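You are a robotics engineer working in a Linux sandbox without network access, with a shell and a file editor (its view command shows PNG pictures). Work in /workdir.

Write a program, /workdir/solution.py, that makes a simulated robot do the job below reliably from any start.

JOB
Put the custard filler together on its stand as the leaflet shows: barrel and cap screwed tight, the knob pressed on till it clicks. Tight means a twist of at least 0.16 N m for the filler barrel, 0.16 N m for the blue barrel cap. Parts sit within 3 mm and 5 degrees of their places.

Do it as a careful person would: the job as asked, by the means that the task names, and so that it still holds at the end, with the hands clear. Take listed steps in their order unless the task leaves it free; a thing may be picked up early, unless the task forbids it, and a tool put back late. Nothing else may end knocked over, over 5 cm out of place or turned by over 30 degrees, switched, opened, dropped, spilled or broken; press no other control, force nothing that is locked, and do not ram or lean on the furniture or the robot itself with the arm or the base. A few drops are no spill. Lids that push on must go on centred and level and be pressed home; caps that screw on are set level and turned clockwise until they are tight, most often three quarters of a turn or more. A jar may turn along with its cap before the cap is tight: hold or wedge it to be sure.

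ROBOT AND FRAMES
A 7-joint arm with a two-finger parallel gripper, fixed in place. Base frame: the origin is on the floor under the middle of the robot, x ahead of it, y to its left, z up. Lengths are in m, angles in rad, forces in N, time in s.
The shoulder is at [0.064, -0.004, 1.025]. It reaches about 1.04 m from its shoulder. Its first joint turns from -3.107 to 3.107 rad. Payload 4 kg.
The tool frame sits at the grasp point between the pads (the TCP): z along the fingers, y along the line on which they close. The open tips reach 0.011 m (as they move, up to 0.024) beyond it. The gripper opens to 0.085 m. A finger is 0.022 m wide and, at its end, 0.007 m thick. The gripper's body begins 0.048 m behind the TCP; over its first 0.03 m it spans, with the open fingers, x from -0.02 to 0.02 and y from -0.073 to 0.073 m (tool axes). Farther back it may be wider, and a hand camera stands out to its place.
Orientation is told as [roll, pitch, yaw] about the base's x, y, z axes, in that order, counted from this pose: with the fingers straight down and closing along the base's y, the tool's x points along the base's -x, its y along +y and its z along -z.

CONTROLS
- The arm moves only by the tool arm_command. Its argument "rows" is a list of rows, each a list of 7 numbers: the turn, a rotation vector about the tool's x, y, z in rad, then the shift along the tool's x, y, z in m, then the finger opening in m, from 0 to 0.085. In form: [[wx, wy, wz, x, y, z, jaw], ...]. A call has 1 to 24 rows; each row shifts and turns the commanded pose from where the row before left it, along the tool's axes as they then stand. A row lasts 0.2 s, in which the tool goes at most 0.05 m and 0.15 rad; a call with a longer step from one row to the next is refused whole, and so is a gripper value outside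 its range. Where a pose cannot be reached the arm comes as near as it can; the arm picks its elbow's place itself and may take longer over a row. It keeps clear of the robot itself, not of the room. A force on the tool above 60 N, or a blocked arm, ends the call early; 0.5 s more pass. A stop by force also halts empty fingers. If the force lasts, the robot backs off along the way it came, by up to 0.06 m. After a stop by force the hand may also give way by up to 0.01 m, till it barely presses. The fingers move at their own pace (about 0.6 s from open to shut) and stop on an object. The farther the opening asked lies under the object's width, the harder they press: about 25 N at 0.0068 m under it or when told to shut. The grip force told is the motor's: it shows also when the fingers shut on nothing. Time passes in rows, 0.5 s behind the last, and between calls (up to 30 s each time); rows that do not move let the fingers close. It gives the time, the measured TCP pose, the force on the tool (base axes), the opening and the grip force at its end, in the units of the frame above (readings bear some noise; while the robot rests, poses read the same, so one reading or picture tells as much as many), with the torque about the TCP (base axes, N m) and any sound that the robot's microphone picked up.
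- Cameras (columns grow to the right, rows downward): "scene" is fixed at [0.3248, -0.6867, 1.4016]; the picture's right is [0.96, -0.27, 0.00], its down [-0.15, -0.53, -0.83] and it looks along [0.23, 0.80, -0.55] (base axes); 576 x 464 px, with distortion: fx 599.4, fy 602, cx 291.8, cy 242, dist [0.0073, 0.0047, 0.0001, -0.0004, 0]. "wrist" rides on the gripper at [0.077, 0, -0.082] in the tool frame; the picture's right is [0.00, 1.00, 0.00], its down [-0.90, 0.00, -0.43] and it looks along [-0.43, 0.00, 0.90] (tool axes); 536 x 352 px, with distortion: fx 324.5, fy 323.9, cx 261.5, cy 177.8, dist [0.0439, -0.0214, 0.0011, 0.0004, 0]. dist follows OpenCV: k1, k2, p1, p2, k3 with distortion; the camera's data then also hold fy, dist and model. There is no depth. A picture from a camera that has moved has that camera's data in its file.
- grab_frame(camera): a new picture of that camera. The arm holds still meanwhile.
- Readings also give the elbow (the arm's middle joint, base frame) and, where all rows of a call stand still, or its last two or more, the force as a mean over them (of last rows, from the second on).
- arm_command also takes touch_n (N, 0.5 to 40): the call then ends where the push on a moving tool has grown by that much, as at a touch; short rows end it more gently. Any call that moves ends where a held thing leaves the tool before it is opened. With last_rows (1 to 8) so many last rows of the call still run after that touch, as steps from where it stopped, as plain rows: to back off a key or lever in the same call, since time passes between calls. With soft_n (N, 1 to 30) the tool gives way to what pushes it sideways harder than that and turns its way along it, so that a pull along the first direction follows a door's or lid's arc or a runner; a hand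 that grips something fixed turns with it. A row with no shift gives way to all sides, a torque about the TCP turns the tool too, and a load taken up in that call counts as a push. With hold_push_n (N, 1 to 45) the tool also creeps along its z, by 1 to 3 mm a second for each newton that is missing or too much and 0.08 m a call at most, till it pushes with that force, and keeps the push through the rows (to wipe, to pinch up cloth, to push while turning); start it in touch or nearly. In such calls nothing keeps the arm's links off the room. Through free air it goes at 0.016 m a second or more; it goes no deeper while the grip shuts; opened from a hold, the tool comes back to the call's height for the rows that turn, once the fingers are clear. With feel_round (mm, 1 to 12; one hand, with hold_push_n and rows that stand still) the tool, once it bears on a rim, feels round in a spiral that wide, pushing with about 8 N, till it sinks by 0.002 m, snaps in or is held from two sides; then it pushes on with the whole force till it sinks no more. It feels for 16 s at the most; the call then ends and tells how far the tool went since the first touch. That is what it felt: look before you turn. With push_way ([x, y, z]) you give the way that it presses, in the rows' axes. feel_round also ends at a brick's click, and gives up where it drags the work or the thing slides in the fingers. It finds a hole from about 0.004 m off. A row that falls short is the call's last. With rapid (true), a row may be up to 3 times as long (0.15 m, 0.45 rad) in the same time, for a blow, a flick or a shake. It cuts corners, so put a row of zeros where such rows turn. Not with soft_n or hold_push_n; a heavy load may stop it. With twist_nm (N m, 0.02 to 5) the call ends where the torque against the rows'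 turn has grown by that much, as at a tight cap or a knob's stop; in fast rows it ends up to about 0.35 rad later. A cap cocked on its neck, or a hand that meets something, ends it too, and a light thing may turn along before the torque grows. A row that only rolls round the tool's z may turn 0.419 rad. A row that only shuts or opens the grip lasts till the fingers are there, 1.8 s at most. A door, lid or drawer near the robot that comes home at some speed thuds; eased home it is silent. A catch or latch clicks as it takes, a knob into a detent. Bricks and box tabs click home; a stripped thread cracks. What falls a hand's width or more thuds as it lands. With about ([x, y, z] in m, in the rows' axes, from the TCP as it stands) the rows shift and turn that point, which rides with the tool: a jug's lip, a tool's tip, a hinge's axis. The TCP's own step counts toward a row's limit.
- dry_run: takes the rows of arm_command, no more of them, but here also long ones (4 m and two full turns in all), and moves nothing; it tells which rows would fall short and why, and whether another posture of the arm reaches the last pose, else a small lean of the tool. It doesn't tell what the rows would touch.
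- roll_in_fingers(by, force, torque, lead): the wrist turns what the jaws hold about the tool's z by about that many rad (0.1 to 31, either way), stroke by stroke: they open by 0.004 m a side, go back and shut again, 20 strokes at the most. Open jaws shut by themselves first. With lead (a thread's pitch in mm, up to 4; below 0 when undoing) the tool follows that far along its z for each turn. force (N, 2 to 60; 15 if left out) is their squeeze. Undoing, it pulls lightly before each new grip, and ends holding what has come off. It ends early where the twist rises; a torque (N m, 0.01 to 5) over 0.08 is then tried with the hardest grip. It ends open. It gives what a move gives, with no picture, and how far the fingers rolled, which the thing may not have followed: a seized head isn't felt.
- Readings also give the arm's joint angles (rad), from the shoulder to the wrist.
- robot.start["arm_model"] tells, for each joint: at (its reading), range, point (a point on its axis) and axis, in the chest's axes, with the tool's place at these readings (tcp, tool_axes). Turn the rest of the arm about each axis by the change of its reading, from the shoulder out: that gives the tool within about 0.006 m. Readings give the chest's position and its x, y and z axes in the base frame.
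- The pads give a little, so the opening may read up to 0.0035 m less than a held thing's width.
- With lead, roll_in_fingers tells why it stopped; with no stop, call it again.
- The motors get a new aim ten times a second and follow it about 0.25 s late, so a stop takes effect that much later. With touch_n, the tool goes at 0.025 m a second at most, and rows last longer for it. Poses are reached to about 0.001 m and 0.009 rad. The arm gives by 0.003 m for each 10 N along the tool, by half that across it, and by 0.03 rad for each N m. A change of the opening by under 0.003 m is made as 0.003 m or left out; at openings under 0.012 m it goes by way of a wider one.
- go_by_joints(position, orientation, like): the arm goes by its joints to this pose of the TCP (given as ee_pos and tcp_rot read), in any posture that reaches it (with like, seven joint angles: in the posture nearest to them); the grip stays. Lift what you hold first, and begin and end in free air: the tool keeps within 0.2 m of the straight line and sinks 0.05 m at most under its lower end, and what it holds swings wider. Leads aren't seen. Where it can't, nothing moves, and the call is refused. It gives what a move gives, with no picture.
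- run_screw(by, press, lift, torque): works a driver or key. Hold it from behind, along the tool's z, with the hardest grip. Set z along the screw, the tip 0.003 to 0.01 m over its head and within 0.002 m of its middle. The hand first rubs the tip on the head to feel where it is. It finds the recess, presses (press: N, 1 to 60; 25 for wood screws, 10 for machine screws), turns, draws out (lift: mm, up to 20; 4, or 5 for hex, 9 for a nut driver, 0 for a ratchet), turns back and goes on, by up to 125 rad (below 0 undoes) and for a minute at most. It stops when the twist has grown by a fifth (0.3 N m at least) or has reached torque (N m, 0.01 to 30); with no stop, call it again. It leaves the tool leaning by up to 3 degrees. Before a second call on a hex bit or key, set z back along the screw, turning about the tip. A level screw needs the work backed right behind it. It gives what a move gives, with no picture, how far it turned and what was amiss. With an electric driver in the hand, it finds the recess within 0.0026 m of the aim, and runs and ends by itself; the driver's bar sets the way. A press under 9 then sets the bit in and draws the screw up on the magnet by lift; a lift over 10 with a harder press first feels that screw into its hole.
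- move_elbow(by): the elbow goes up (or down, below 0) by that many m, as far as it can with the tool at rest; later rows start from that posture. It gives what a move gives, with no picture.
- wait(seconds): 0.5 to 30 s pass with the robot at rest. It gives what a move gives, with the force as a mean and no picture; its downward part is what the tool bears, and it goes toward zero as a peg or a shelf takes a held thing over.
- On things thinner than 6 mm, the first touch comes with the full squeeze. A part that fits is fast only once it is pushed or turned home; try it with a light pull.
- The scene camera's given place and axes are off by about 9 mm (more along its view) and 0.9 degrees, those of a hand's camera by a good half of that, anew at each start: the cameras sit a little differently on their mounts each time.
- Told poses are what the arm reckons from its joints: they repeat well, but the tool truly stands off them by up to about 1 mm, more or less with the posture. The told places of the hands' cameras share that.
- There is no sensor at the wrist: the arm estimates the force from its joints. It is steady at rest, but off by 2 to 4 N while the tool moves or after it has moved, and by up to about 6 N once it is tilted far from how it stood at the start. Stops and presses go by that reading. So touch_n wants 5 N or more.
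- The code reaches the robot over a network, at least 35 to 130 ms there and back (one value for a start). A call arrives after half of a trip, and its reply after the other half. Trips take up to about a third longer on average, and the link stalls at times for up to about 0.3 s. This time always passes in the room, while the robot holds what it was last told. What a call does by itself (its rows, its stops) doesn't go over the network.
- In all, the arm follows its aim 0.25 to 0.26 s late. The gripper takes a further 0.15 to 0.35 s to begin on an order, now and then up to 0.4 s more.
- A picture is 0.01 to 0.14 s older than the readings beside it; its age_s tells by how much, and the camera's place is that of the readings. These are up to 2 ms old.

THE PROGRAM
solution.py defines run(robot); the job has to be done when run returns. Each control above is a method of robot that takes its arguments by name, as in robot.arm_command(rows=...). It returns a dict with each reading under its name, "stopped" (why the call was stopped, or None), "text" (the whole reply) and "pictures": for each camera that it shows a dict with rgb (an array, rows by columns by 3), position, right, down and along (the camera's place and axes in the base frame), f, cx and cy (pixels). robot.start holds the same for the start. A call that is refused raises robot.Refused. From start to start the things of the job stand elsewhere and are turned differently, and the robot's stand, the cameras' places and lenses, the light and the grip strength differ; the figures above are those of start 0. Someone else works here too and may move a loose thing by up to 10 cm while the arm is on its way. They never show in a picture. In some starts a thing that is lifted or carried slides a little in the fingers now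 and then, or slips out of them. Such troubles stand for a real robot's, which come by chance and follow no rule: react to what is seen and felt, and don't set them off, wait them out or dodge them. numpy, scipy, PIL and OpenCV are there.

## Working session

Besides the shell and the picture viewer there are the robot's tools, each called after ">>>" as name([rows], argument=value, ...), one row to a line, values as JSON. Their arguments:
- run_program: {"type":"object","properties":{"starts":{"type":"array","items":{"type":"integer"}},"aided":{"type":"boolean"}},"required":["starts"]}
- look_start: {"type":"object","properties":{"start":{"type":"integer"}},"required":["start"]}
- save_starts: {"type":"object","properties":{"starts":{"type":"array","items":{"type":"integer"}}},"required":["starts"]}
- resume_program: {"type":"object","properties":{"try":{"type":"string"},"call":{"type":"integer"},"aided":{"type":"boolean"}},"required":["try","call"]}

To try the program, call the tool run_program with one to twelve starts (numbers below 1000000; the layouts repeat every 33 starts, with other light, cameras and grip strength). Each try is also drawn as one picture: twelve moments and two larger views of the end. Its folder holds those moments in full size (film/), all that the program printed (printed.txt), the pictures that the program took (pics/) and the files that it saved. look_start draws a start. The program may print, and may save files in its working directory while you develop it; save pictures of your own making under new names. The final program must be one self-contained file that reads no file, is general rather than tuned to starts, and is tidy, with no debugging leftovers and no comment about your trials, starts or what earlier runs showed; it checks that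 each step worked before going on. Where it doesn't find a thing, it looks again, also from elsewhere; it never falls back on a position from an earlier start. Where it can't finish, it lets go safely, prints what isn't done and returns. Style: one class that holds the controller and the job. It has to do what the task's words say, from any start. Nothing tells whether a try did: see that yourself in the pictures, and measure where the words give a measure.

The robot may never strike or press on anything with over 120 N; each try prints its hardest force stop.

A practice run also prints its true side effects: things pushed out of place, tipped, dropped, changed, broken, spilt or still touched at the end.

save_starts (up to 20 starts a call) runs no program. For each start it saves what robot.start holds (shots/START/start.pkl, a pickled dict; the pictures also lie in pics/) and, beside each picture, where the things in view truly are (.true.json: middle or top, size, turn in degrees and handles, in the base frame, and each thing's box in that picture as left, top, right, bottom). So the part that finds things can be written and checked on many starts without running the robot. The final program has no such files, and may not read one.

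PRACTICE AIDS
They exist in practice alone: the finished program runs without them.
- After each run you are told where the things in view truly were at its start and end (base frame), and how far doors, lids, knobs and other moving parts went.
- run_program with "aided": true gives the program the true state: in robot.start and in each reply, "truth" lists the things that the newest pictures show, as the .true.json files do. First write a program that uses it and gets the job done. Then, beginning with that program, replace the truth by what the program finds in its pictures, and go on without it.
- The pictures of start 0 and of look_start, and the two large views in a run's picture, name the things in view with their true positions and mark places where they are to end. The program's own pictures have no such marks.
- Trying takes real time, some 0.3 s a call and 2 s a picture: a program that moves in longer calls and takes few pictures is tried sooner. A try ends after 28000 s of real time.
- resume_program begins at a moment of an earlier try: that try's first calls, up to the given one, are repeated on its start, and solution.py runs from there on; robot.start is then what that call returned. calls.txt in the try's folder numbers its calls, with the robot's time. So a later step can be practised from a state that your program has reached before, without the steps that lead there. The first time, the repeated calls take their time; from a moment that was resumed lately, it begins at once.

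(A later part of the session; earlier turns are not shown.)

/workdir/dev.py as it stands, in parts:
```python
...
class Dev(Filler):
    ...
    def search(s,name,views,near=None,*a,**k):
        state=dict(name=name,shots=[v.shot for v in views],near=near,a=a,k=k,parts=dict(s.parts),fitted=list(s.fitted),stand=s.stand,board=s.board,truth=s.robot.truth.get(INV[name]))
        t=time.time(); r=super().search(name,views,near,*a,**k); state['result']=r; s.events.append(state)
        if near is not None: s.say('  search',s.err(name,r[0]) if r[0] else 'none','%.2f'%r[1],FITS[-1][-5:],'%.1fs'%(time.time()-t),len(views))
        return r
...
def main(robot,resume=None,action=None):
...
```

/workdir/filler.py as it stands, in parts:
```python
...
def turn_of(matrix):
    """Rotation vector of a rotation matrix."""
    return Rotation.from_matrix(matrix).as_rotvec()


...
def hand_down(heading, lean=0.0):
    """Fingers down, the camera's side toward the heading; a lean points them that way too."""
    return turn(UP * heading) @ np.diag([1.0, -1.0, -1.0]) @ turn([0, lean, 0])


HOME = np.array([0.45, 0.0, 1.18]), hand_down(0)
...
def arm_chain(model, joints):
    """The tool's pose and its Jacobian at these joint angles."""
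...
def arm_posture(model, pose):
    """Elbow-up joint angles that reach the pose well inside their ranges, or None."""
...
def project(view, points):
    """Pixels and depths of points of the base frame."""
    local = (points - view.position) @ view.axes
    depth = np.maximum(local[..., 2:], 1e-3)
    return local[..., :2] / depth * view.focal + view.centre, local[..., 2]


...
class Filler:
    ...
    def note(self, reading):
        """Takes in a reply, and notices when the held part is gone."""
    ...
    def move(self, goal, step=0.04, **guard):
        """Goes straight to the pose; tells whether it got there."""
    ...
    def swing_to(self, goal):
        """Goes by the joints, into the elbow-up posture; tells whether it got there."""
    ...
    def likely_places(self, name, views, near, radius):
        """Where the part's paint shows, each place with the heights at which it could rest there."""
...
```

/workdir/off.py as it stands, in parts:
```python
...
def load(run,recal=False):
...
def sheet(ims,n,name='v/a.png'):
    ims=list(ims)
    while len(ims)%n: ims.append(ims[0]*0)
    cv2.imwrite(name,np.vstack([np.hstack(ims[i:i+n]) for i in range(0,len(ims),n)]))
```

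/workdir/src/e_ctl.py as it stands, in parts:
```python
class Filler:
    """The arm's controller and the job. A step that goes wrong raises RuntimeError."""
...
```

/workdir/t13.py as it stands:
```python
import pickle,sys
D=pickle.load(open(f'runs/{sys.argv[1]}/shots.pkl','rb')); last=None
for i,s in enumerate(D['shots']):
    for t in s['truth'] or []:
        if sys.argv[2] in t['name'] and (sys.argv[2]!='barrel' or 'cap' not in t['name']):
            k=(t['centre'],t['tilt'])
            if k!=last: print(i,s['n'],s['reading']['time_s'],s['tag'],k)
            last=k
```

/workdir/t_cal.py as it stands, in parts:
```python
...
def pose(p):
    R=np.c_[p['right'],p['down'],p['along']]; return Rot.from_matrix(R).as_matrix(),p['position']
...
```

>>> resume_program(try="018_start0", call=279, aided=true)

```text
start 0: the program ran to its end; ended at 183 s after 4 calls; force stops 0; side effects: none; picture: runs/019_start0/film.png
truly, at the start (base frame, m): brass nozzle middle [0.485, 0.175, 0.814], turned 57.0 degrees; green strainer middle [0.676, 0.321, 0.811], turned -14.0 degrees; piston rod middle [0.595, -0.208, 0.869], turned 35.0 degrees; red stop collar middle [0.667, -0.282, 0.813], turned -178.0 degrees; filler barrel middle [0.509, 0.074, 0.833], turned -130.0 degrees; blue barrel cap middle [0.543, 0.317, 0.816], turned 35.0 degrees; black push knob middle [0.61, -0.084, 0.823], turned -8.0 degrees
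truly, at the end (base frame, m): brass nozzle middle [0.485, 0.175, 0.814], turned 57.0 degrees; green strainer middle [0.676, 0.321, 0.811], turned -14.0 degrees; piston rod middle [0.595, -0.208, 0.869], turned 35.0 degrees; red stop collar middle [0.667, -0.282, 0.813], turned -178.0 degrees; filler barrel middle [0.68, -0.151, 0.857], turned 140.0 degrees; blue barrel cap middle [0.543, 0.317, 0.816], turned 35.0 degrees; black push knob middle [0.61, -0.084, 0.823], turned -8.0 degrees
```

```bash
cd /workdir; cat runs/019_start0/log.txt | cut -c1-420; grep -c "go_b" runs/016_*/calls.log runs/018_*/calls.log | tr '\n' ' '
```

```text
time_s: 164.2
ee_pos: [0.4505, -0.0006, 1.1804]
tcp_rot: [-0.004, -0.002, -3.136]
force: [-1.9, 1.1, 0.3]
torque: [-0.14, -0.21, 0.04]
opening: 0.0852
grip_force: 0.1
joint angles: [-0.799, 0.548, -1.557, 1.183, -2.566, -1.892, 2.595]
elbow: [0.2009, -0.161, 1.3869]
joints allow a turn about the tool's z of: [6.109, -0.698]
chest position: [0.0001, 0.0001, 1.0248]
chest axes: [[1.0, 0.0, 0.0], [0.0, 1.0, 0.0], [0.0, 0.0, 1.0]]
[-0.004  0.191 -0.     1.216  0.     1.735  0.004]
   ! refused 279 go_by_joints it found no way there; nothing moved
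False [-0.799, 0.548, -1.557, 1.183, -2.566, -1.892, 2.595]
   ! refused 279 go_by_joints it found no way there; nothing moved
[0.45 0.   1.18] False [-0.799, 0.548, -1.557, 1.183, -2.566, -1.892, 2.595]
   ! refused 279 go_by_joints it found no way there; nothing moved
[0.45 0.   1.18] False [-0.799, 0.548, -1.557, 1.183, -2.566, -1.892, 2.595]
[0.45 0.   1.18] False [-0.799, 0.548, -1.557, 1.183, -2.566, -1.892, 2.595]
[0.35 0.29 1.1 ] True [0.775, 0.232, -0.005, 1.419, -0.003, 1.492, -0.782]
real 30 s, cpu 1 s
runs/016_start0/calls.log:13 runs/016_start10/calls.log:2 runs/016_start11/calls.log:7 runs/016_start14/calls.log:3 runs/016_start15/calls.log:3 runs/016_start22/calls.log:2 runs/016_start25/calls.log:3 runs/016_start26/calls.log:3 runs/016_start3/calls.log:2 runs/016_start32/calls.log:2 runs/016_start5/calls.log:4 runs/016_start7/calls.log:13 runs/018_start0/calls.log:6 runs/018_start1/calls.log:7 runs/018_start12/calls.log:2 runs/018_start17/calls.log:2 runs/018_start19/calls.log:2 runs/018_start2/calls.log:2 runs/018_start21/calls.log:2 runs/018_start4/calls.log:2 runs/018_start6/calls.log:3 runs/018_start7/calls.log:16 runs/018_start8/calls.log:2 runs/018_start9/calls.log:4 
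```

```bash
cd /workdir; sed -n '/===== barrel/,/===== piston/p' runs/018_start9/log.txt | cut -c1-170; for r in runs/018_*; do echo $r $(grep -c " dry " $r/calls.log); done | tr '\n' ' '; for r in runs/016_*; do echo $r $(grep -c " dry " $r/calls.log); done | tr '\n' ' '
```

```text
166 t262 ===== barrel
178 t276   search bar 0.9mm,0d 0.62 s0.50 3.0s 3
178 t276 located bar 0.8mm,0d
178 t276 grip barrel goals 1 lean 8 tilt 8 head 20 foot [-9.093  0.    67.696] open 72 0.3s
185 t289   reach bar d[0.2 0.1 0. ] 0.0d s0.51
193 t298   held ['bar d[-0.2 -0.8 -1.7] 1.0d s0.58'] 0.1 bar 0.8mm,0d
193 t298   stand str d[0.1 0.4 0. ] 0.0d s0.70 [0.5 0.4]
197 t306   lower barrel True [-0.5 -0.9 -0.2] 2 calls
209 t320 check barrel 8.3 ['bar d[-0.3 -0.4  0.9] 0.0d s0.38', 'bar d[-0.3 -0.3  2.7] 0.0d s0.42', 'bar d[-0.4 -0.9 -0.7] 0.0d s0.52', 'bar d[-0. -0.  0.] 0.1d s0.52'] ([
215 t330   reach bar d[-0.4 -0.   0. ] 0.0d s0.50
235 t358   twist 0.06 15 calls
254 t383   twist 0.25 15 calls
279 t470   twist 0.09 15 calls
298 t501   twist 0.22 15 calls
301 t508 screwed 0.0
Setback: the barrel is not tight.
301 t508 free hand None
333 t547   stand bar d[0.3 0.1 0. ] 0.0d s0.53 [ 0.4 -0.4]
349 t579   stand bar d[0.1 0.4 0. ] 0.0d s0.56 [ 0.4 -0.1]
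349 t579 found bar 0.7mm,1d, pis 0.4mm,0d, cap 0.7mm,-1d, col 0.6mm,1d, kno 0.6mm,1d board [0.68  0.032] 0.0 0.0 stand [0.68 0.03]
349 t579 ===== barrel
357 t592 check barrel -0.5 ['bar d[ 0.2 -0.1 -0.5] 0.0d s0.53', 'bar d[ 0.2 -0.1 -4.8] 0.0d s0.52', 'bar d[ 0.1 -1.  -1.5] 0.0d s0.34', 'bar d[-0. -0.  0.] 0.1d s0.52'] (
363 t602   reach bar d[-0.5 -0.2  0. ] 0.0d s0.48
378 t622   twist 0.48 10 calls
380 t624 screwed 0.48
389 t634 check barrel -0.7 ['bar d[-0.3 -0.1 -0.9] 0.0d s0.51', 'bar d[-0.3 -0.1 -5.2] 0.0d s0.52', 'bar d[-0.4 -0.8 -2.2] 0.0d s0.32', 'bar d[-0.1 -0.1 -0.3] 0.1d s0.52'
The barrel is tight: it stood a twist of 0.48 N m.
389 t634 ===== piston
runs/018_start0 2928 runs/018_start1 0 runs/018_start12 0 runs/018_start17 0 runs/018_start19 0 runs/018_start2 0 runs/018_start21 0 runs/018_start4 0 runs/018_start6 0 runs/018_start7 0 runs/018_start8 0 runs/018_start9 0 runs/016_start0 0 runs/016_start10 0 runs/016_start11 0 runs/016_start14 0 runs/016_start15 0 runs/016_start22 0 runs/016_start25 0 runs/016_start26 0 runs/016_start3 0 runs/016_start32 0 runs/016_start5 0 runs/016_start7 0 
```

```bash
cd /workdir; head -40 runs/018_start1/log.txt | cut -c1-190; python t13.py 018_start1 barrel; echo; head -12 runs/018_start6/log.txt | cut -c1-190; python t13.py 018_start6 barrel | head -5; python t13.py 018_start7 barrel; python t13.py 018_start9 knob;  python t13.py 018_start0 knob
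```

```text
0 t0 free hand None
48 t67   stand nec d[3.5 0.  0. ] 0.0d s0.60 [0.5 0. ]
48 t67 found noz 1.0mm,2d, str 0.5mm,1d, bar 0.8mm,-0d, pis 0.7mm,0d, cap 0.6mm,2d, col 0.7mm,-1d, kno 1.5mm,3d board [ 0.682 -0.07 ] 0.0 0.0 stand [ 0.681 -0.07 ]
60 t111   search bar 0.8mm,0d 0.79 s0.70 4.0s 3
60 t111 located bar 0.8mm,0d
60 t111 grip barrel goals 4 lean 45 tilt 45 head -144 foot [-60.104   0.     68.103] open 72 0.7s
68 t130   reach bar d[0.9 0.5 0. ] 0.0d s0.58
77 t145   held ['bar d[-0.1  0.3  0.6] 1.2d s0.59'] 0.2 bar 0.7mm,0d
81 t154 ===== nozzle
94 t169   search noz 0.2mm,1d 0.80 s0.76 3.4s 3
94 t169 located noz 0.3mm,0d
94 t169 grip nozzle goals 1 lean 0 tilt 0 head -110 foot [ 0.     0.    53.754] open 61 0.4s
100 t178   reach noz d[ 0.2 -0.2  0. ] 0.0d s0.74
108 t189   held ['noz d[0.8 1.2 2. ] 2.0d s0.63'] 0.2 noz 0.5mm,0d
108 t189   stand nec d[-0.4 -0.1  0. ] 0.0d s0.65 [ 0.3 -0. ]
112 t198   lower nozzle True [0.  0.5 4. ] 2 calls
123 t211 check nozzle -0.3 ['noz d[ 0.3  0.3 -0.3] 0.0d s0.76', 'noz d[ 0.3  0.3 -4.8] 0.0d s0.76', 'noz d[ 0.2  0.4 -1.6] 0.0d s0.32', 'noz d[-0.1  0.1  0. ] 0.3d s0.76'] ([0.68, -0.07, 0.8
123 t211 ===== strainer
135 t224   search str 0.6mm,1d 0.97 s0.83 2.5s 3
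135 t224   search cap 0.8mm,3d 0.84 s0.70 2.0s 3
135 t224 located str 0.7mm,0d
135 t224 grip strainer goals 1 lean 0 tilt 0 head -50 foot [ 0.     0.    24.754] open 61 0.8s
141 t240   reach str d[0.2 0.  0. ] 0.0d s0.84
Setback: the fingers missed the strainer.
144 t244 free hand None
177 t285   stand noz d[0.2 0.2 0. ] 0.0d s0.70 [0.7 0.3]
177 t285 found str 1.1mm,1d, bar 731.0mm,121d !!, pis 0.4mm,0d, cap 0.9mm,3d, col 0.9mm,-1d, kno 0.7mm,3d board [ 0.68  -0.072] 0.0 0.0 stand [ 0.681 -0.07 ]
177 t285 ===== strainer
189 t311   search str 1.1mm,0d 0.99 s0.82 1.9s 3
189 t311   search cap 0.2mm,0d 0.82 s0.73 1.7s 3
189 t311 located str 1.0mm,0d
189 t311 grip strainer goals 1 lean 0 tilt 0 head -90 foot [ 0.     0.    24.754] open 61 0.5s
196 t328   reach str d[ 0.1 -0.1  0. ] 0.0d s0.82
204 t339   held ['str d[-0.1  0.4  0.1] 1.9d s0.75'] 0.3 str 0.3mm,0d
204 t339   stand noz d[-0.4  0.1  0. ] 0.0d s0.74 [0.5 0.4]
208 t346   lower strainer True [-0.1  0.2 -0.3] 2 calls
219 t359 check strainer 0.1 ['str d[0.2 0.1 0.1] 0.0d s0.74', 'str d[ 0.2  0.1 -4.4] 0.0d s0.73', 'str d[0.  0.2 0.5] 0.0d s0.27', 'str d[-0. -0. -0.] 1.0d s0.73'] ([0.68, -0.07, 0.899], 0)
219 t359 ===== barrel
231 t375   search bar 653.2mm,22d !! 0.27 s0.09 2.8s 3
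Setback: the barrel is not where it seemed to be.
0 4 9.3 survey ([0.761, 0.204, 0.833], 90)
17 77 145.2 held barrel ([0.746, 0.17, 0.887], 0)
18 86 158.9 locate nozzle ([0.747, 0.171, 0.857], 0)
77 375 611.7 held barrel ([0.658, -0.109, 0.969], 0)
78 386 626.4 check barrel ([0.68, -0.07, 0.932], 0)
81 421 731.4 check barrel ([0.68, -0.07, 0.923], 0)
98 563 1003.2 check cap ([0.681, -0.07, 0.923], 0)

0 t0 free hand None
32 t44   stand nec d[2.1 3.1 0. ] 0.0d s0.52 [0.1 0.1]
48 t90   stand nec d[-0.3 -0.1  0. ] 0.0d s0.48 [-0.3 -0. ]
48 t90 found noz 1.6mm,0d, str 1.0mm,-1d, bar 1.1mm,0d, pis 0.4mm,0d, cap 1.3mm,1d, col 1.8mm,3d, kno 1.1mm,3d board [ 0.682 -0.022] 0.0 0.0 stand [ 0.68 -0.02]
60 t107   search bar 1.0mm,1d 0.74 s0.64 2.5s 3
60 t107   search noz 0.9mm,1d 0.79 s0.62 2.1s 3
60 t107 located bar 1.0mm,1d
60 t107 grip barrel goals 4 lean 55 tilt 37 head 159 foot [-37.408   0.     41.192] open 72 2.4s
67 t127   reach bar d[-0.1  0.2  0. ] 0.0d s0.07
Setback: the barrel is no longer where it was.
67 t127 free hand None
100 t172   stand nec d[0.1 0.1 0. ] 0.0d s0.46 [-0.2  0.1]
0 4 10.0 survey ([0.721, 0.172, 0.833], 90)
15 67 126.7 reach barrel ([0.726, 0.203, 0.833], 90)
31 143 252.4 held barrel ([0.595, -0.185, 0.886], 1)
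32 152 266.8 locate nozzle ([0.595, -0.185, 0.857], 0)
50 257 419.6 held barrel ([0.664, 0.022, 0.97], 0)
0 4 10.4 survey ([0.763, 0.179, 0.833], 90)
16 65 121.7 reach barrel ([0.734, 0.184, 0.833], 90)
32 138 243.8 held barrel ([0.783, 0.219, 0.864], 89)
33 147 255.3 locate barrel ([0.785, 0.22, 0.833], 90)
37 170 292.9 held barrel ([0.797, 0.218, 0.887], 0)
38 179 306.6 locate nozzle ([0.797, 0.218, 0.857], 0)
0 4 10.2 survey ([0.644, -0.227, 0.823], 0)
70 571 947.8 check cap ([0.645, -0.227, 0.823], 0)
82 636 1044.0 reach knob ([0.606, -0.14, 0.823], 0)
94 695 1129.4 held knob ([0.66, -0.008, 1.061], 0)
95 706 1145.6 check knob ([0.681, 0.03, 1.034], 0)
0 4 10.0 survey ([0.61, -0.084, 0.823], 0)
163 3828 1778.7 reach knob ([0.64, -0.145, 0.823], 0)
175 3888 1861.3 held knob ([0.615, -0.014, 1.061], 0)
176 3899 1876.6 check knob ([0.63, 0.03, 1.034], 0)
```

```bash
cd /workdir; awk '$1>=215 && $1<=301' runs/018_start9/calls.log | sed "s/'rows': //; s/'hold_push_n'/hp/; s/; the commanded pose.*//" | cut -c1-260 | awk '{print}' | sed -n '1,45p;62,68p'
```

```text
215 arm_ {13, 'touch_n': 8} t=329.9 p=[0.6805, 0.0298, 0.9779] r=[-0.005, 0.0, -3.102] F=[1.4, -1.5, 1.7] T=[0.16, 0.26, -0.02] o=0.0701 g=0.0 
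216 arm_ {1} t=330.7 p=[0.6804, 0.03, 0.9784] r=[-0.005, 0.0, -3.1] F=[1.5, -1.4, 1.8] T=[0.17, 0.25, -0.02] o=0.0701 g=0.0 
217 arm_ {5} t=333.1 p=[0.6804, 0.029, 0.9785] r=[0.0, -0.003, -1.096] F=[0.6, -0.8, -0.8] T=[-0.25, 0.44, -0.36] o=0.0639 g=0.0 
218 arm_ {1} t=334.0 p=[0.6797, 0.0304, 0.9794] r=[0.006, 0.004, -1.099] F=[0.6, -1.5, 0.6] T=[-0.04, 0.27, -0.3] o=0.0639 g=0.1 
219 arm_ {24, hp: 10, 'twist_nm': 0.32} t=338.1 p=[0.6799, 0.0303, 0.9794] r=[0.004, 0.003, -1.827] F=[1.1, -1.3, 0.3] T=[-0.18, 0.24, -0.06] o=0.0499 g=24.2 stopped in row 3: the torque grew by the amount asked
220 arm_ {1} t=339.3 p=[0.68, 0.0305, 0.9826] r=[0.004, 0.003, -1.827] F=[1.2, -1.0, 0.2] T=[-0.06, 0.24, -0.15] o=0.0639 g=0.1 
221 arm_ {6} t=341.1 p=[0.68, 0.0306, 0.9827] r=[0.005, 0.003, -1.679] F=[0.7, 0.4, 0.1] T=[-0.32, 0.07, -0.03] o=0.0645 g=0.2 
222 arm_ {1} t=342.7 p=[0.6798, 0.0307, 0.9828] r=[0.005, 0.003, -1.679] F=[1.0, 0.2, 2.8] T=[-0.28, 0.09, -0.02] o=0.0496 g=24.8 
223 arm_ {3, hp: 10} t=343.9 p=[0.6798, 0.0307, 0.9828] r=[0.005, 0.004, -1.695] F=[0.7, -0.6, 9.9] T=[-0.2, 0.22, 0.0] o=0.0496 g=24.7 
224 arm_ {3, hp: 10} t=345.0 p=[0.6798, 0.0306, 0.9828] r=[0.006, 0.005, -1.712] F=[0.3, -0.9, 9.6] T=[-0.18, 0.26, -0.07] o=0.0496 g=24.4 
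225 arm_ {3, hp: 10} t=346.2 p=[0.6799, 0.0306, 0.9828] r=[0.005, 0.005, -1.726] F=[0.0, -1.1, 8.9] T=[-0.11, 0.34, 0.03] o=0.0496 g=24.8 
226 arm_ {3, hp: 10} t=347.3 p=[0.6799, 0.0306, 0.9828] r=[0.005, 0.005, -1.742] F=[0.2, -1.3, 9.7] T=[-0.06, 0.49, -0.05] o=0.0496 g=24.9 
227 arm_ {3, hp: 10} t=348.5 p=[0.6799, 0.0306, 0.9828] r=[0.005, 0.005, -1.758] F=[0.2, -1.5, 10.3] T=[-0.08, 0.51, -0.11] o=0.0496 g=24.6 
228 arm_ {3, hp: 10} t=349.6 p=[0.6799, 0.0306, 0.9828] r=[0.005, 0.005, -1.775] F=[-0.7, -1.7, 9.9] T=[-0.26, 0.4, -0.17] o=0.0496 g=24.6 
229 arm_ {3, hp: 10} t=350.8 p=[0.6799, 0.0306, 0.9828] r=[0.006, 0.007, -1.791] F=[-0.4, -1.5, 10.3] T=[-0.21, 0.4, -0.2] o=0.0496 g=25.1 
230 arm_ {3, hp: 10} t=351.9 p=[0.6799, 0.0305, 0.9828] r=[0.005, 0.007, -1.807] F=[0.3, -1.4, 10.4] T=[-0.22, 0.57, -0.14] o=0.0496 g=24.5 
231 arm_ {3, hp: 10} t=353.1 p=[0.68, 0.0305, 0.9828] r=[0.005, 0.007, -1.824] F=[0.4, -1.3, 9.3] T=[-0.19, 0.58, -0.2] o=0.0496 g=25.0 
232 arm_ {3, hp: 10} t=354.2 p=[0.68, 0.0306, 0.9827] r=[0.005, 0.002, -1.84] F=[-0.6, -0.7, 8.8] T=[-0.37, 0.45, -0.22] o=0.0496 g=24.6 
233 arm_ {3, hp: 10} t=355.4 p=[0.68, 0.0306, 0.9827] r=[0.005, 0.003, -1.855] F=[-0.2, -1.9, 10.0] T=[-0.02, 0.48, -0.23] o=0.0496 g=24.4 
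234 arm_ {3, hp: 10} t=356.5 p=[0.68, 0.0305, 0.9827] r=[0.005, 0.004, -1.871] F=[-0.3, -2.1, 10.2] T=[0.08, 0.43, -0.26] o=0.0496 g=24.8 
235 arm_ {1} t=357.8 p=[0.6799, 0.0302, 0.979] r=[0.005, 0.004, -1.871] F=[1.5, -0.4, -0.3] T=[-0.18, 0.39, -0.26] o=0.0639 g=0.0 
236 arm_ {6} t=359.5 p=[0.6797, 0.03, 0.9785] r=[-0.001, 0.002, -1.101] F=[0.9, -0.8, 1.5] T=[-0.11, 0.36, -0.22] o=0.0639 g=0.1 
237 arm_ {1} t=360.3 p=[0.6802, 0.0295, 0.9772] r=[-0.001, 0.0, -1.101] F=[0.3, -1.9, 1.4] T=[-0.05, 0.31, -0.34] o=0.0639 g=0.1 
238 arm_ {24, hp: 10, 'twist_nm': 0.32} t=363.1 p=[0.6799, 0.0292, 0.9772] r=[-0.002, -0.002, -1.495] F=[-0.1, -1.0, 0.8] T=[-0.33, 0.23, -0.17] o=0.0496 g=24.4 stopped in row 3: the torque grew by the amount asked
239 arm_ {1} t=364.3 p=[0.6799, 0.0292, 0.9802] r=[-0.002, -0.002, -1.495] F=[-0.5, -0.7, 0.1] T=[-0.15, 0.26, -0.15] o=0.0639 g=0.1 
240 arm_ {6} t=366.1 p=[0.68, 0.0294, 0.9802] r=[0.0, 0.0, -1.347] F=[1.4, -1.6, 0.1] T=[-0.06, 0.26, -0.14] o=0.0639 g=0.1 
241 arm_ {1} t=367.7 p=[0.6798, 0.0294, 0.9803] r=[-0.001, 0.0, -1.347] F=[1.0, -2.1, -0.1] T=[0.0, 0.23, -0.17] o=0.0496 g=24.9 
242 arm_ {3, hp: 10} t=368.9 p=[0.6798, 0.0294, 0.9803] r=[0.0, -0.002, -1.365] F=[0.3, -1.7, 10.4] T=[-0.08, 0.51, -0.02] o=0.0496 g=24.8 
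243 arm_ {3, hp: 10} t=370.0 p=[0.6797, 0.0294, 0.9803] r=[0.0, -0.002, -1.381] F=[0.8, -1.7, 9.4] T=[-0.19, 0.61, 0.11] o=0.0496 g=24.4 
244 arm_ {3, hp: 10} t=371.2 p=[0.6797, 0.0295, 0.9803] r=[0.0, -0.004, -1.394] F=[0.9, -1.4, 8.9] T=[-0.2, 0.6, 0.03] o=0.0496 g=25.3 
245 arm_ {3, hp: 10} t=372.3 p=[0.6797, 0.0295, 0.9802] r=[0.002, -0.005, -1.412] F=[0.2, -1.1, 10.0] T=[-0.33, 0.62, 0.01] o=0.0496 g=24.6 
246 arm_ {3, hp: 10} t=373.5 p=[0.6797, 0.0295, 0.9802] r=[0.002, -0.006, -1.426] F=[0.0, -0.7, 10.6] T=[-0.34, 0.66, 0.05] o=0.0496 g=24.6 
247 arm_ {3, hp: 10} t=374.6 p=[0.6798, 0.0295, 0.9802] r=[0.0, -0.003, -1.444] F=[-0.9, -1.0, 11.0] T=[-0.2, 0.47, -0.01] o=0.0496 g=24.9 
248 arm_ {3, hp: 10} t=375.8 p=[0.6797, 0.0295, 0.9802] r=[0.002, -0.005, -1.459] F=[1.1, -1.7, 10.1] T=[-0.09, 0.72, -0.07] o=0.0496 g=25.1 
249 arm_ {3, hp: 10} t=376.9 p=[0.6798, 0.0295, 0.9802] r=[0.0, -0.004, -1.477] F=[0.1, -2.0, 10.0] T=[-0.03, 0.33, -0.03] o=0.0496 g=24.6 
250 arm_ {3, hp: 10} t=378.1 p=[0.6797, 0.0295, 0.9802] r=[0.002, -0.003, -1.49] F=[0.3, -2.0, 10.4] T=[-0.02, 0.32, 0.03] o=0.0496 g=24.4 
251 arm_ {3, hp: 10} t=379.2 p=[0.6797, 0.0295, 0.9802] r=[0.002, -0.003, -1.508] F=[0.7, -1.8, 9.4] T=[-0.04, 0.43, 0.07] o=0.0496 g=24.5 
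252 arm_ {3, hp: 10} t=380.4 p=[0.6798, 0.0295, 0.9802] r=[0.002, -0.004, -1.522] F=[0.3, -2.2, 9.5] T=[0.01, 0.51, 0.03] o=0.0496 g=24.7 
253 arm_ {3, hp: 10} t=381.5 p=[0.6797, 0.0295, 0.9802] r=[0.002, -0.004, -1.541] F=[0.4, -1.6, 9.4] T=[-0.15, 0.47, -0.05] o=0.0496 g=24.4 
254 arm_ {1} t=382.8 p=[0.6797, 0.0297, 0.9762] r=[0.002, -0.004, -1.541] F=[0.5, -1.8, -0.2] T=[0.05, 0.35, -0.11] o=0.0639 g=0.2 
255 arm_ {4} t=384.1 p=[0.6795, 0.0295, 0.976] r=[0.001, 0.005, -1.096] F=[0.2, -0.4, 2.8] T=[-0.28, 0.11, -0.1] o=0.0639 g=0.0 
256 arm_ {1} t=384.9 p=[0.6806, 0.0291, 0.9749] r=[0.0, 0.005, -1.1] F=[-0.2, -0.5, 2.5] T=[-0.19, 0.09, -0.17] o=0.0639 g=0.0 
257 arm_ {24, hp: 10, 'twist_nm': 0.32} t=405.0 p=[0.6801, 0.0286, 0.9753] r=[0.0, 0.003, -1.094] F=[0.3, -0.7, 0.2] T=[-0.09, 0.21, -0.14] o=0.0639 g=0.0 
258 arm_ {1} t=405.7 p=[0.6804, 0.0295, 0.9725] r=[-0.005, -0.002, -1.105] F=[0.5, -0.4, 0.8] T=[-0.18, 0.22, -0.1] o=0.0639 g=0.2 
259 arm_ {24, hp: 10, 'twist_nm': 0.32} t=422.5 p=[0.6803, 0.0298, 0.9729] r=[-0.002, 0.002, -1.101] F=[1.1, -0.9, 1.0] T=[-0.14, 0.41, -0.16] o=0.0645 g=0.0 
276 arm_ {3, hp: 10} t=466.6 p=[0.6805, 0.0302, 0.9737] r=[0.009, 0.002, -2.203] F=[-1.9, -2.6, 10.1] T=[0.24, 0.32, -0.26] o=0.0496 g=24.3 
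277 arm_ {3, hp: 10} t=467.8 p=[0.6805, 0.0302, 0.9737] r=[0.008, 0.004, -2.215] F=[-1.9, -2.6, 9.8] T=[0.13, 0.36, -0.22] o=0.0496 g=24.6 
278 arm_ {3, hp: 10} t=468.9 p=[0.6806, 0.0301, 0.9737] r=[0.007, 0.003, -2.232] F=[-3.4, -2.1, 10.1] T=[-0.05, 0.15, -0.24] o=0.0496 g=24.5 
279 arm_ {1} t=470.2 p=[0.6807, 0.03, 0.9692] r=[0.007, 0.003, -2.232] F=[0.1, -2.0, 0.3] T=[-0.07, 0.18, -0.2] o=0.0639 g=0.1 
280 arm_ {9} t=472.6 p=[0.6811, 0.0301, 0.969] r=[-0.004, -0.002, -1.1] F=[0.9, -2.5, -0.7] T=[0.13, 0.19, -0.13] o=0.0639 g=0.0 
281 arm_ {1} t=473.3 p=[0.6794, 0.0298, 0.9713] r=[-0.003, -0.002, -1.103] F=[1.4, -1.5, -1.3] T=[-0.03, 0.36, -0.27] o=0.0639 g=0.0 
282 arm_ {24, hp: 10, 'twist_nm': 0.32} t=481.6 p=[0.6807, 0.0295, 0.9704] r=[0.0, 0.003, 2.981] F=[-0.5, -1.3, 0.9] T=[-0.03, 0.06, -0.2] o=0.0493 g=24.4 stopped in row 7: the torque grew by the amount asked
```

```bash
cd /workdir; cat > t23.py <<'E'
import re,glob,sys,numpy as np
for f in sorted(glob.glob(sys.argv[1]+'/calls.log')):
    L=[l for l in open(f) if ' arm_ ' in l]; out=[]
    T=lambda l:float(re.search(r'T=\[.*?,.*?, (.*?)\]',l)[1]); Y=lambda l:float(re.search(r' r=\[.*?,.*?, (.*?)\]',l)[1])
    for i,l in enumerate(L):
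        if 'twist_nm' in l:
            if 'stopped' not in l: out.append('full'); continue
            row=re.search(r'row (\d+)',l)[1]; j=i+4; seq=[]
            while j<len(L) and "'rows': 3, 'hold" in L[j]: seq.append(T(L[j])); j+=1
            out.append(f"\n    row{row} T{T(l):.2f} idle {T(L[i+1]):.2f} {T(L[i+2]):.2f} {T(L[i+3]):.2f} | "+' '.join('%.0f'%(100*s) for s in seq)+f' | after {T(L[j]):.2f};')
    print(f[5:-10],' '.join(out))
E
python t23.py 'runs/018_*'
```

```text
018_start0 full full full full 
    row5 T-0.05 idle 0.09 0.04 0.05 | 38 36 35 38 35 41 47 | after -0.02; full full full full 
    row4 T0.11 idle 0.19 0.13 0.13 | 26 25 28 30 30 32 32 35 37 31 32 31 | after 0.17; 
    row2 T-0.16 idle 0.15 0.17 0.17 | 42 44 36 32 34 74 | after 0.10;
018_start1 full full full full 
    row5 T-0.13 idle 0.22 0.02 0.00 | 34 45 | after 0.11; 
    row4 T0.11 idle 0.16 0.09 0.05 | 12 18 21 14 27 30 29 26 11 14 18 8 | after 0.14; full full full full 
    row3 T0.12 idle 0.31 0.05 0.01 | 24 40 53 | after 0.20;
018_start12 full full full full 
    row5 T-0.08 idle 0.02 -0.02 -0.03 | 27 30 28 32 33 37 53 | after -0.02; full full full full 
    row5 T-0.01 idle 0.05 0.01 -0.04 | 23 35 40 34 17 21 17 19 52 | after 0.06;
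018_start17 full full full full 
    row5 T-0.15 idle 0.10 0.13 0.10 | 38 39 37 37 43 41 47 58 | after 0.17; full full full full 
    row5 T0.02 idle 0.15 0.11 0.11 | 39 39 39 46 39 42 50 82 | after 0.19;
018_start19 full full full 
    row3 T-0.19 idle -0.14 0.02 0.05 | -1 8 -10 -8 0 4 0 -10 -4 6 5 -19 | after -0.22; full 
    row3 T-0.12 idle -0.16 -0.15 -0.16 | 12 39 | after -0.09; full full full full 
    row3 T-0.17 idle -0.27 -0.08 -0.06 | -9 1 -18 12 8 10 -5 -6 2 -2 12 2 | after -0.21; 
    row3 T-0.28 idle 0.04 -0.19 -0.03 | 22 | after -0.09;
018_start2 full full full full 
    row5 T-0.20 idle 0.07 0.14 0.15 | 42 36 33 29 26 31 31 56 | after 0.04; full full full full 
    row5 T-0.21 idle 0.01 0.06 0.05 | 33 27 37 38 35 40 58 | after 0.05;
018_start21 full full full 
    row7 T0.37 idle 0.04 0.14 0.14 | 14 6 19 13 8 3 13 2 7 0 21 11 | after 0.09; 
    row4 T0.06 idle 0.15 0.10 0.07 | 10 8 6 11 7 15 3 17 15 14 10 17 | after 0.19; 
    row7 T0.16 idle 0.30 0.15 0.21 | 46 39 61 | after 0.34; full full full full 
    row5 T0.02 idle 0.07 0.10 0.05 | 34 34 42 51 | after 0.22;
018_start4 full full full full 
    row5 T-0.18 idle -0.02 -0.04 -0.15 | 14 23 21 31 28 30 46 | after 0.06; full full full full 
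    row4 T-0.32 idle -0.18 -0.07 -0.08 | 14 20 14 15 10 11 13 14 7 6 0 5 | after 0.01; 
    row2 T-0.22 idle -0.13 -0.16 -0.15 | 15 24 21 14 12 20 16 25 | after -0.06;
018_start6 full full 
    row6 T-0.03 idle -0.21 -0.22 -0.25 | -8 -6 -9 -2 -4 5 -2 -5 -9 -7 -8 -12 | after -0.16; 
    row2 T-0.03 idle -0.11 -0.12 -0.08 | 6 -1 -1 -1 -11 -14 -10 -10 -22 -15 -9 -17 | after -0.19; full 
    row11 T-0.31 idle -0.11 -0.26 -0.28 | -3 -3 5 13 1 1 -2 43 | after -0.13; 
    row8 T-0.12 idle -0.17 -0.28 -0.29 | -20 -21 -16 -10 -8 -7 -11 -20 -35 -36 -41 -34 | after -0.14; full full full 
    row9 T-0.28 idle -0.23 0.08 0.11 | 24 14 20 17 11 19 9 22 11 -5 34 52 | after -0.03;
018_start7 
018_start8 full full full full 
    row5 T-0.05 idle 0.06 0.22 0.22 | 49 43 43 50 40 33 41 41 44 54 43 34 | after 0.15; full full full full 
    row5 T0.00 idle 0.06 0.01 0.05 | 25 20 22 23 19 32 34 29 27 40 62 | after 0.21;
018_start9 
    row3 T-0.06 idle -0.15 -0.03 -0.02 | 0 -7 3 -5 -11 -17 -20 -14 -20 -22 -23 -26 | after -0.26; 
    row3 T-0.17 idle -0.15 -0.14 -0.17 | -2 11 3 1 5 -1 -7 -3 3 7 3 -5 | after -0.11; full full full 
    row5 T-0.06 idle -0.16 -0.21 -0.20 | -12 -17 -25 -15 -15 -24 -26 -22 -18 -26 -22 -24 | after -0.20; 
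    row7 T-0.20 idle -0.15 -0.21 -0.21 | -19 -23 -17 -6 -9 -2 1 -8 -1 -9 -8 -1 | after -0.02; 
    row3 T-0.33 idle -0.28 -0.03 -0.01 | 21 22 19 27 27 25 45 | after 0.06; 
    row7 T-0.02 idle -0.02 -0.12 -0.13 | -3 3 12 3 3 -2 2 -12 -12 -16 -14 -5 | after -0.12; full full 
    row4 T0.16 idle -0.09 -0.22 -0.16 | -20 -20 -26 -20 -23 -21 -15 -22 -24 -16 -6 -1 | after 0.13; 
    row4 T-0.14 idle -0.29 0.13 0.13 | 10 4 -12 -9 -15 -15 -22 -28 -10 -8 -5 1 | after -0.18; full 
    row5 T-0.23 idle -0.01 0.01 0.03 | 21 33 27 16 12 15 20 17 27 54 | after -0.12;
```

```bash
cd /workdir; cat > t23.py <<'E'
import re,glob,sys,numpy as np
for f in sorted(sum([glob.glob(a+'/calls.log') for a in sys.argv[1:]],[])):
    L=[l for l in open(f) if ' arm_ ' in l]; out=[]; total=0; lastz=None
    T=lambda l:float(re.search(r'T=\[.*?,.*?, (.*?)\]',l)[1]); Y=lambda l:float(re.search(r' r=\[.*?,.*?, (.*?)\]',l)[1]); O=lambda l:float(re.search(r' o=(\S+)',l)[1])
    for i,l in enumerate(L):
        if 'twist_nm' in l:
            kind=O(L[i-1])>0.068
            if kind!=lastz: total=0; out.append('||')
            lastz=kind
            if 'stopped' not in l: total+=4.4; continue
            total+=(Y(L[i-1])-Y(l)+0.3)%(2*np.pi)-0.3; j=i+4; seq=[]
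            while j<len(L) and "'rows': 3, 'hold" in L[j]: seq.append(T(L[j])); j+=1
            if not seq: continue
            idle=(T(L[i+2])+T(L[i+3]))/2
            out.append(f"{total:.2f}:m{100*(np.mean(seq)-idle):.0f},p{100*(max(seq)-idle):.0f},n{len(seq)}"); total+=0.016*len(seq)
    print(f[5:-10],' '.join(out))
E
python t23.py 'runs/016_*' 'runs/018_*'
```

```text
016_start0 
016_start10 || 18.68:m35,p44,n4 || 19.11:m38,p71,n6
016_start11 || 18.86:m28,p60,n6 || 18.90:m30,p48,n7 19.03:m34,p52,n4
016_start14 || 18.81:m36,p47,n7 || 5.60:m1,p10,n12 18.85:m28,p56,n6
016_start15 || 18.81:m35,p54,n8 || 18.87:m38,p45,n2
016_start22 || 12.51:m-3,p4,n12 17.90:m12,p18,n12 18.88:m30,p38,n3 || 18.96:m28,p52,n6
016_start25 || 18.54:m18,p20,n12 19.05:m29,p43,n9 || 18.50:m7,p15,n12 19.00:m29,p42,n12
016_start26 || 18.90:m36,p70,n11 || 18.81:m21,p42,n10
016_start3 || 18.75:m30,p40,n6 || 18.63:m27,p38,n12
016_start32 || 18.90:m35,p46,n6 || 18.92:m32,p43,n4
016_start5 || 18.72:m31,p48,n10 || 18.89:m46,p62,n2
016_start7 
018_start0 || 18.98:m34,p42,n7 || 18.53:m18,p24,n12 18.86:m27,p57,n6
018_start1 || 18.78:m38,p44,n2 || 0.74:m12,p23,n12 18.97:m36,p50,n3
018_start12 || 18.90:m37,p56,n7 || 19.02:m30,p54,n9
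018_start17 || 18.95:m31,p46,n8 || 18.96:m36,p71,n8
018_start19 || 13.88:m-6,p4,n12 18.88:m41,p55,n2 || 18.31:m8,p19,n12 18.88:m33,p33,n1
018_start2 || 18.76:m21,p42,n8 || 18.99:m33,p52,n7
018_start21 || 15.22:m-4,p7,n12 16.21:m3,p8,n12 18.74:m31,p43,n3 || 18.87:m33,p44,n4
018_start4 || 18.92:m37,p56,n7 || 18.64:m18,p28,n12 18.88:m34,p40,n8
018_start6 || 10.23:m18,p28,n12 10.53:m1,p16,n12 18.90:m34,p70,n8 || 2.67:m7,p22,n12 18.85:m10,p43,n12
018_start7 
018_start8 || 18.87:m21,p32,n12 || 18.80:m27,p59,n11
018_start9 || 0.73:m-11,p6,n12 1.31:m17,p26,n12 15.80:m0,p9,n12 18.19:m12,p22,n12 18.77:m29,p47,n7 || 1.95:m9,p24,n12 12.04:m1,p18,n12 13.11:m-22,p-3,n12 19.02:m22,p52,n10
```

```bash
cd /workdir; cat > t24.py <<'E'
from off import *
c,V,D=load('runs/'+sys.argv[1]); n0=int(sys.argv[2])
E=[e for e in D['events'] if e['name']=='barrel' and e['near'] is None and V[min(e['shots'][0],len(V)-1)].n>n0][0]
W=[V[i] for i in E['shots']]; c.__dict__.update({k:E[k] for k in('board','stand','parts','fitted')}); T=np.array(E['truth']['centre']); print(T)
print([p[0].round(3) for p in c.likely_places('barrel',W,None,0)])
ims=[]
for v in W[:7]:
    im=v.rgb[:,:,::-1].copy(); u=project(v,T)[0].astype(int); cv2.circle(im,tuple(u.tolist()),40,(255,0,255)); ims.append(im)
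ims.append(cv2.cvtColor((W[2].paints[...,6]*255).astype(np.uint8),cv2.COLOR_GRAY2BGR)); ims.append(cv2.cvtColor((W[1].paints[...,6]*255).astype(np.uint8),cv2.COLOR_GRAY2BGR))
sheet(ims,3)
print(c.search('barrel',W,T,0.05))
E
OMP_NUM_THREADS=1 timeout 200 python t24.py 018_start7 196
```

```text
[0.797 0.218 0.857]
[array([ 0.622, -0.096,  0.   ]), array([ 0.526, -0.456,  0.   ]), array([ 0.502, -0.484,  0.   ]), array([ 0.522, -0.316,  0.   ])]
((array([0.7973, 0.2195, 0.8069]), array([ 0.0018, -0.0077,  1.    ])), np.float64(0.6799581221474651))
```

View /workdir/v/a.png

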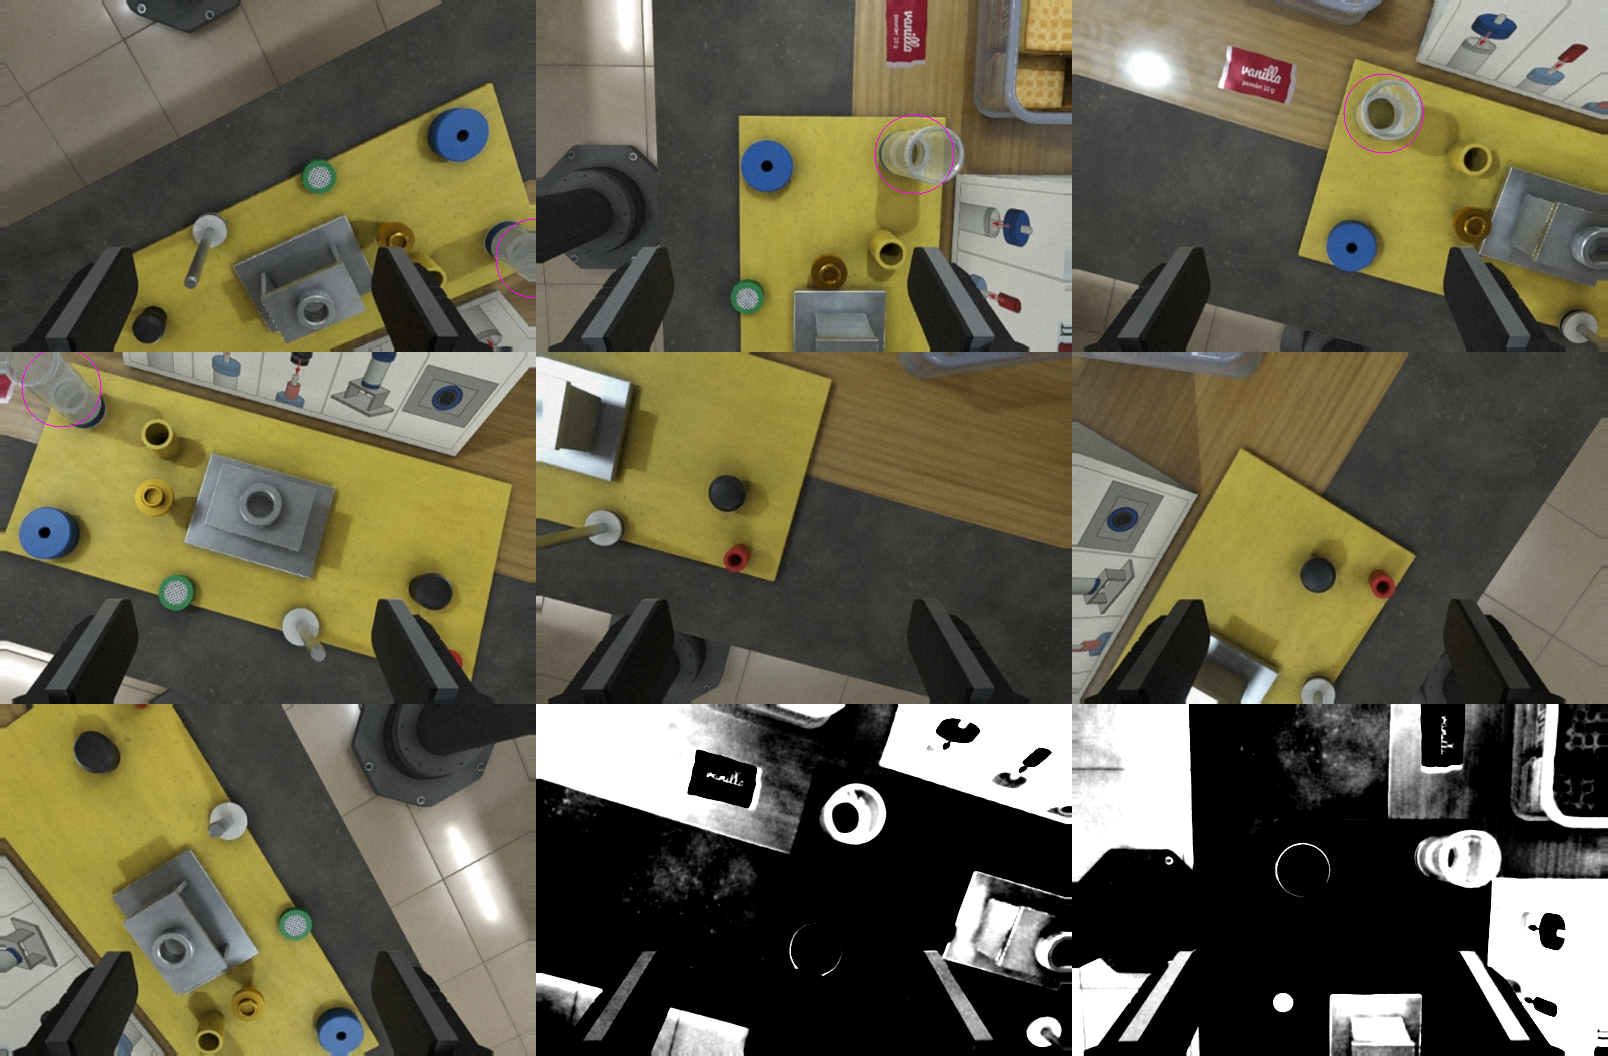

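```bash
cd /workdir; cat > t25.py <<'E'
from off import *
D=pickle.load(open('runs/019_start0/shots.pkl','rb')); c=Filler(SimpleNamespace(start=D['start'])); M=c.arm
def dev(q0,q1):
    P=np.array([arm_chain(M,q0+u*(q1-q0))[0][0] for u in np.linspace(0,1,25)]); a,b=P[0],P[-1]
    t=np.clip((P-a)@(b-a)/max(1e-9,(b-a)@(b-a)),0,1); return np.linalg.norm(P-a-t[:,None]*(b-a),axis=1).max(), min(a[2],b[2])-P[:,2].min()
q=np.array([-0.799, 0.548, -1.557, 1.183, -2.566, -1.892, 2.595])
for g in [HOME,(HOME[0],hand_down(1.5)),(np.array([0.35,0.29,1.1]),hand_down(0))]: print(np.round(dev(q,arm_posture(M,g)),3))
rng=np.random.default_rng(0); Q=[]
def ik(q,pose):
    for _ in range(100):
        (p,R),J=arm_chain(M,q); e=np.r_[pose[0]-p,turn_of(pose[1]@R.T)]
        if np.abs(e).max()<1e-3: return q
        st=J.T@np.linalg.solve(J@J.T+1e-3*np.eye(6),e); q=np.clip(q+st/max(1,np.abs(st).max()/.4),M.range[:,0],M.range[:,1])
while len(Q)<60:
    s=rng.choice([-1,1]); q=ik(np.array([rng.normal()*.5,.4,rng.normal()*1.0,1.3,s*2.6,-1.7,rng.choice([-2.5,2.5])]),(HOME[0],hand_down(rng.normal())))
    if q is not None and q[5]<0 and q[1]>0: Q.append(q)
Q=np.array(Q); print(Q[:8])
R=[]
for r,h,z,lean in itertools.product((0.5,0.65,0.8),(0,0.6,-0.6),(1.2,1.35,1.5),(0,0.8,1.2,1.57,1.9)):
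    g=np.array([r*np.cos(h),r*np.sin(h),z]),hand_down(h,lean); q1=arm_posture(M,g)
    if q1 is None: continue
    d=np.array([dev(q,q1) for q in Q]); ok=(d[:,0]<0.18)&(d[:,1]<0.04); R.append((ok.sum(),r,h,z,lean,q1[5].round(2),d.max(0).round(2)))
for r in sorted(R,key=lambda r:-r[0])[:14]: print(r)
E
OMP_NUM_THREADS=1 timeout 400 python t25.py
```

```text
[0.466 0.001]
[0.466 0.001]
[0.466 0.   ]
[[-0.687   0.3281 -1.0454  1.192  -2.8532 -1.7719  2.1342]
 [-0.3971  0.2297 -0.544   1.2011 -3.0218 -1.7417  2.1051]
 [-0.6217  0.2933 -0.9119  1.1941 -2.9069 -1.7593  2.7083]
 [ 0.7607  0.2658  1.0834  1.2408  2.9026 -1.7682 -0.9214]
 [ 0.8696  0.6525  1.8929  1.2422  2.446  -2.0244 -3.0543]
 [ 0.8598  0.6725  1.9215  1.2419  2.4247 -2.042  -2.8668]
 [ 0.8778  0.3427  1.3487  1.2462  2.7971 -1.8027 -1.4466]
 [-0.4512  0.2406 -0.6261  1.1991 -2.9995 -1.7444 -2.5943]]
(np.int64(31), 0.65, -0.6, 1.35, 1.9, np.float64(-0.99), array([0.25, 0.03]))
(np.int64(31), 0.65, -0.6, 1.5, 1.9, np.float64(-0.49), array([0.28, 0.01]))
(np.int64(31), 0.8, -0.6, 1.2, 1.2, np.float64(0.05), array([0.36, 0.02]))
(np.int64(31), 0.8, -0.6, 1.35, 1.57, np.float64(-0.23), array([0.32, 0.03]))
(np.int64(31), 0.8, -0.6, 1.35, 1.9, np.float64(-0.84), array([0.3 , 0.04]))
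(np.int64(31), 0.8, -0.6, 1.5, 1.57, np.float64(0.26), array([0.36, 0.01]))
(np.int64(31), 0.8, -0.6, 1.5, 1.9, np.float64(-0.39), array([0.33, 0.02]))
(np.int64(30), 0.65, 0, 1.5, 1.57, np.float64(0.18), array([0.22, 0.01]))
(np.int64(29), 0.5, 0, 1.35, 1.57, np.float64(-0.18), array([0.24, 0.01]))
(np.int64(29), 0.65, 0.6, 1.35, 1.9, np.float64(-0.99), array([0.25, 0.03]))
(np.int64(29), 0.65, 0.6, 1.5, 1.9, np.float64(-0.49), array([0.28, 0.02]))
(np.int64(29), 0.8, 0.6, 1.2, 1.2, np.float64(0.05), array([0.36, 0.02]))
(np.int64(29), 0.8, 0.6, 1.35, 1.57, np.float64(-0.23), array([0.32, 0.02]))
(np.int64(29), 0.8, 0.6, 1.35, 1.9, np.float64(-0.84), array([0.3 , 0.03]))
```

```bash
cd /workdir; cat > solution.py <<'E'
import sys; sys.path.insert(0,'/workdir')
import dev
from filler import *
def act(c,D):
    J=lambda: np.round(c.reading['joint angles'],2)
    HIGH=np.array([0.65,0,1.4]),hand_down(0,1.3); print(arm_posture(c.arm,HIGH))
    def go(goal,like):
        a=Rotation.from_matrix(goal[1] @ np.diag([-1.0, 1.0, -1.0])).as_euler("xyz")
        try: c.note(c.robot.go_by_joints(position=goal[0].tolist(),orientation=a.tolist(),like=list(like))); c.aim=goal; return True
        except c.robot.Refused: return False
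    for k,like in enumerate([None,[0,.2,0,1.2,3,-.3,-3],[0,.2,0,1.2,-3,-.3,3],[-.5,.3,-1,1.2,-2,-.5,2],[.5,.3,1,1.2,2,-.5,-2]]):
        if like:
            print('flip',go(HIGH,like),J(),c.move(HOME),J())
        c.aim=c.hand
        if k%2: print(' direct',c.swing_to(HIGH),J())
        else: print(' move',c.move(HIGH),J(),'swing',c.swing_to(HIGH),J())
        print(' home',c.swing_to(HOME),J(),c.reading['time_s'])
        c.move(HIGH); print(' high',J())
def run(robot): dev.main(robot,resume=('018_start0',279),action=act)
E
```

```text
(no output)
```

>>> resume_program(try="018_start0", call=279)

```text
start 0: the program ran to its end; ended at 293 s after 26 calls; force stops 0; side effects: none; picture: runs/020_start0/film.png
truly, at the start (base frame, m): brass nozzle middle [0.485, 0.175, 0.814], turned 57.0 degrees; green strainer middle [0.676, 0.321, 0.811], turned -14.0 degrees; piston rod middle [0.595, -0.208, 0.869], turned 35.0 degrees; red stop collar middle [0.667, -0.282, 0.813], turned -178.0 degrees; filler barrel middle [0.509, 0.074, 0.833], turned -130.0 degrees; blue barrel cap middle [0.543, 0.317, 0.816], turned 35.0 degrees; black push knob middle [0.61, -0.084, 0.823], turned -8.0 degrees
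truly, at the end (base frame, m): brass nozzle middle [0.485, 0.175, 0.814], turned 57.0 degrees; green strainer middle [0.676, 0.321, 0.811], turned -14.0 degrees; piston rod middle [0.595, -0.208, 0.869], turned 35.0 degrees; red stop collar middle [0.667, -0.282, 0.813], turned -178.0 degrees; filler barrel middle [0.68, -0.151, 0.857], turned 140.0 degrees; blue barrel cap middle [0.543, 0.317, 0.816], turned 35.0 degrees; black push knob middle [0.61, -0.084, 0.823], turned -8.0 degrees
```

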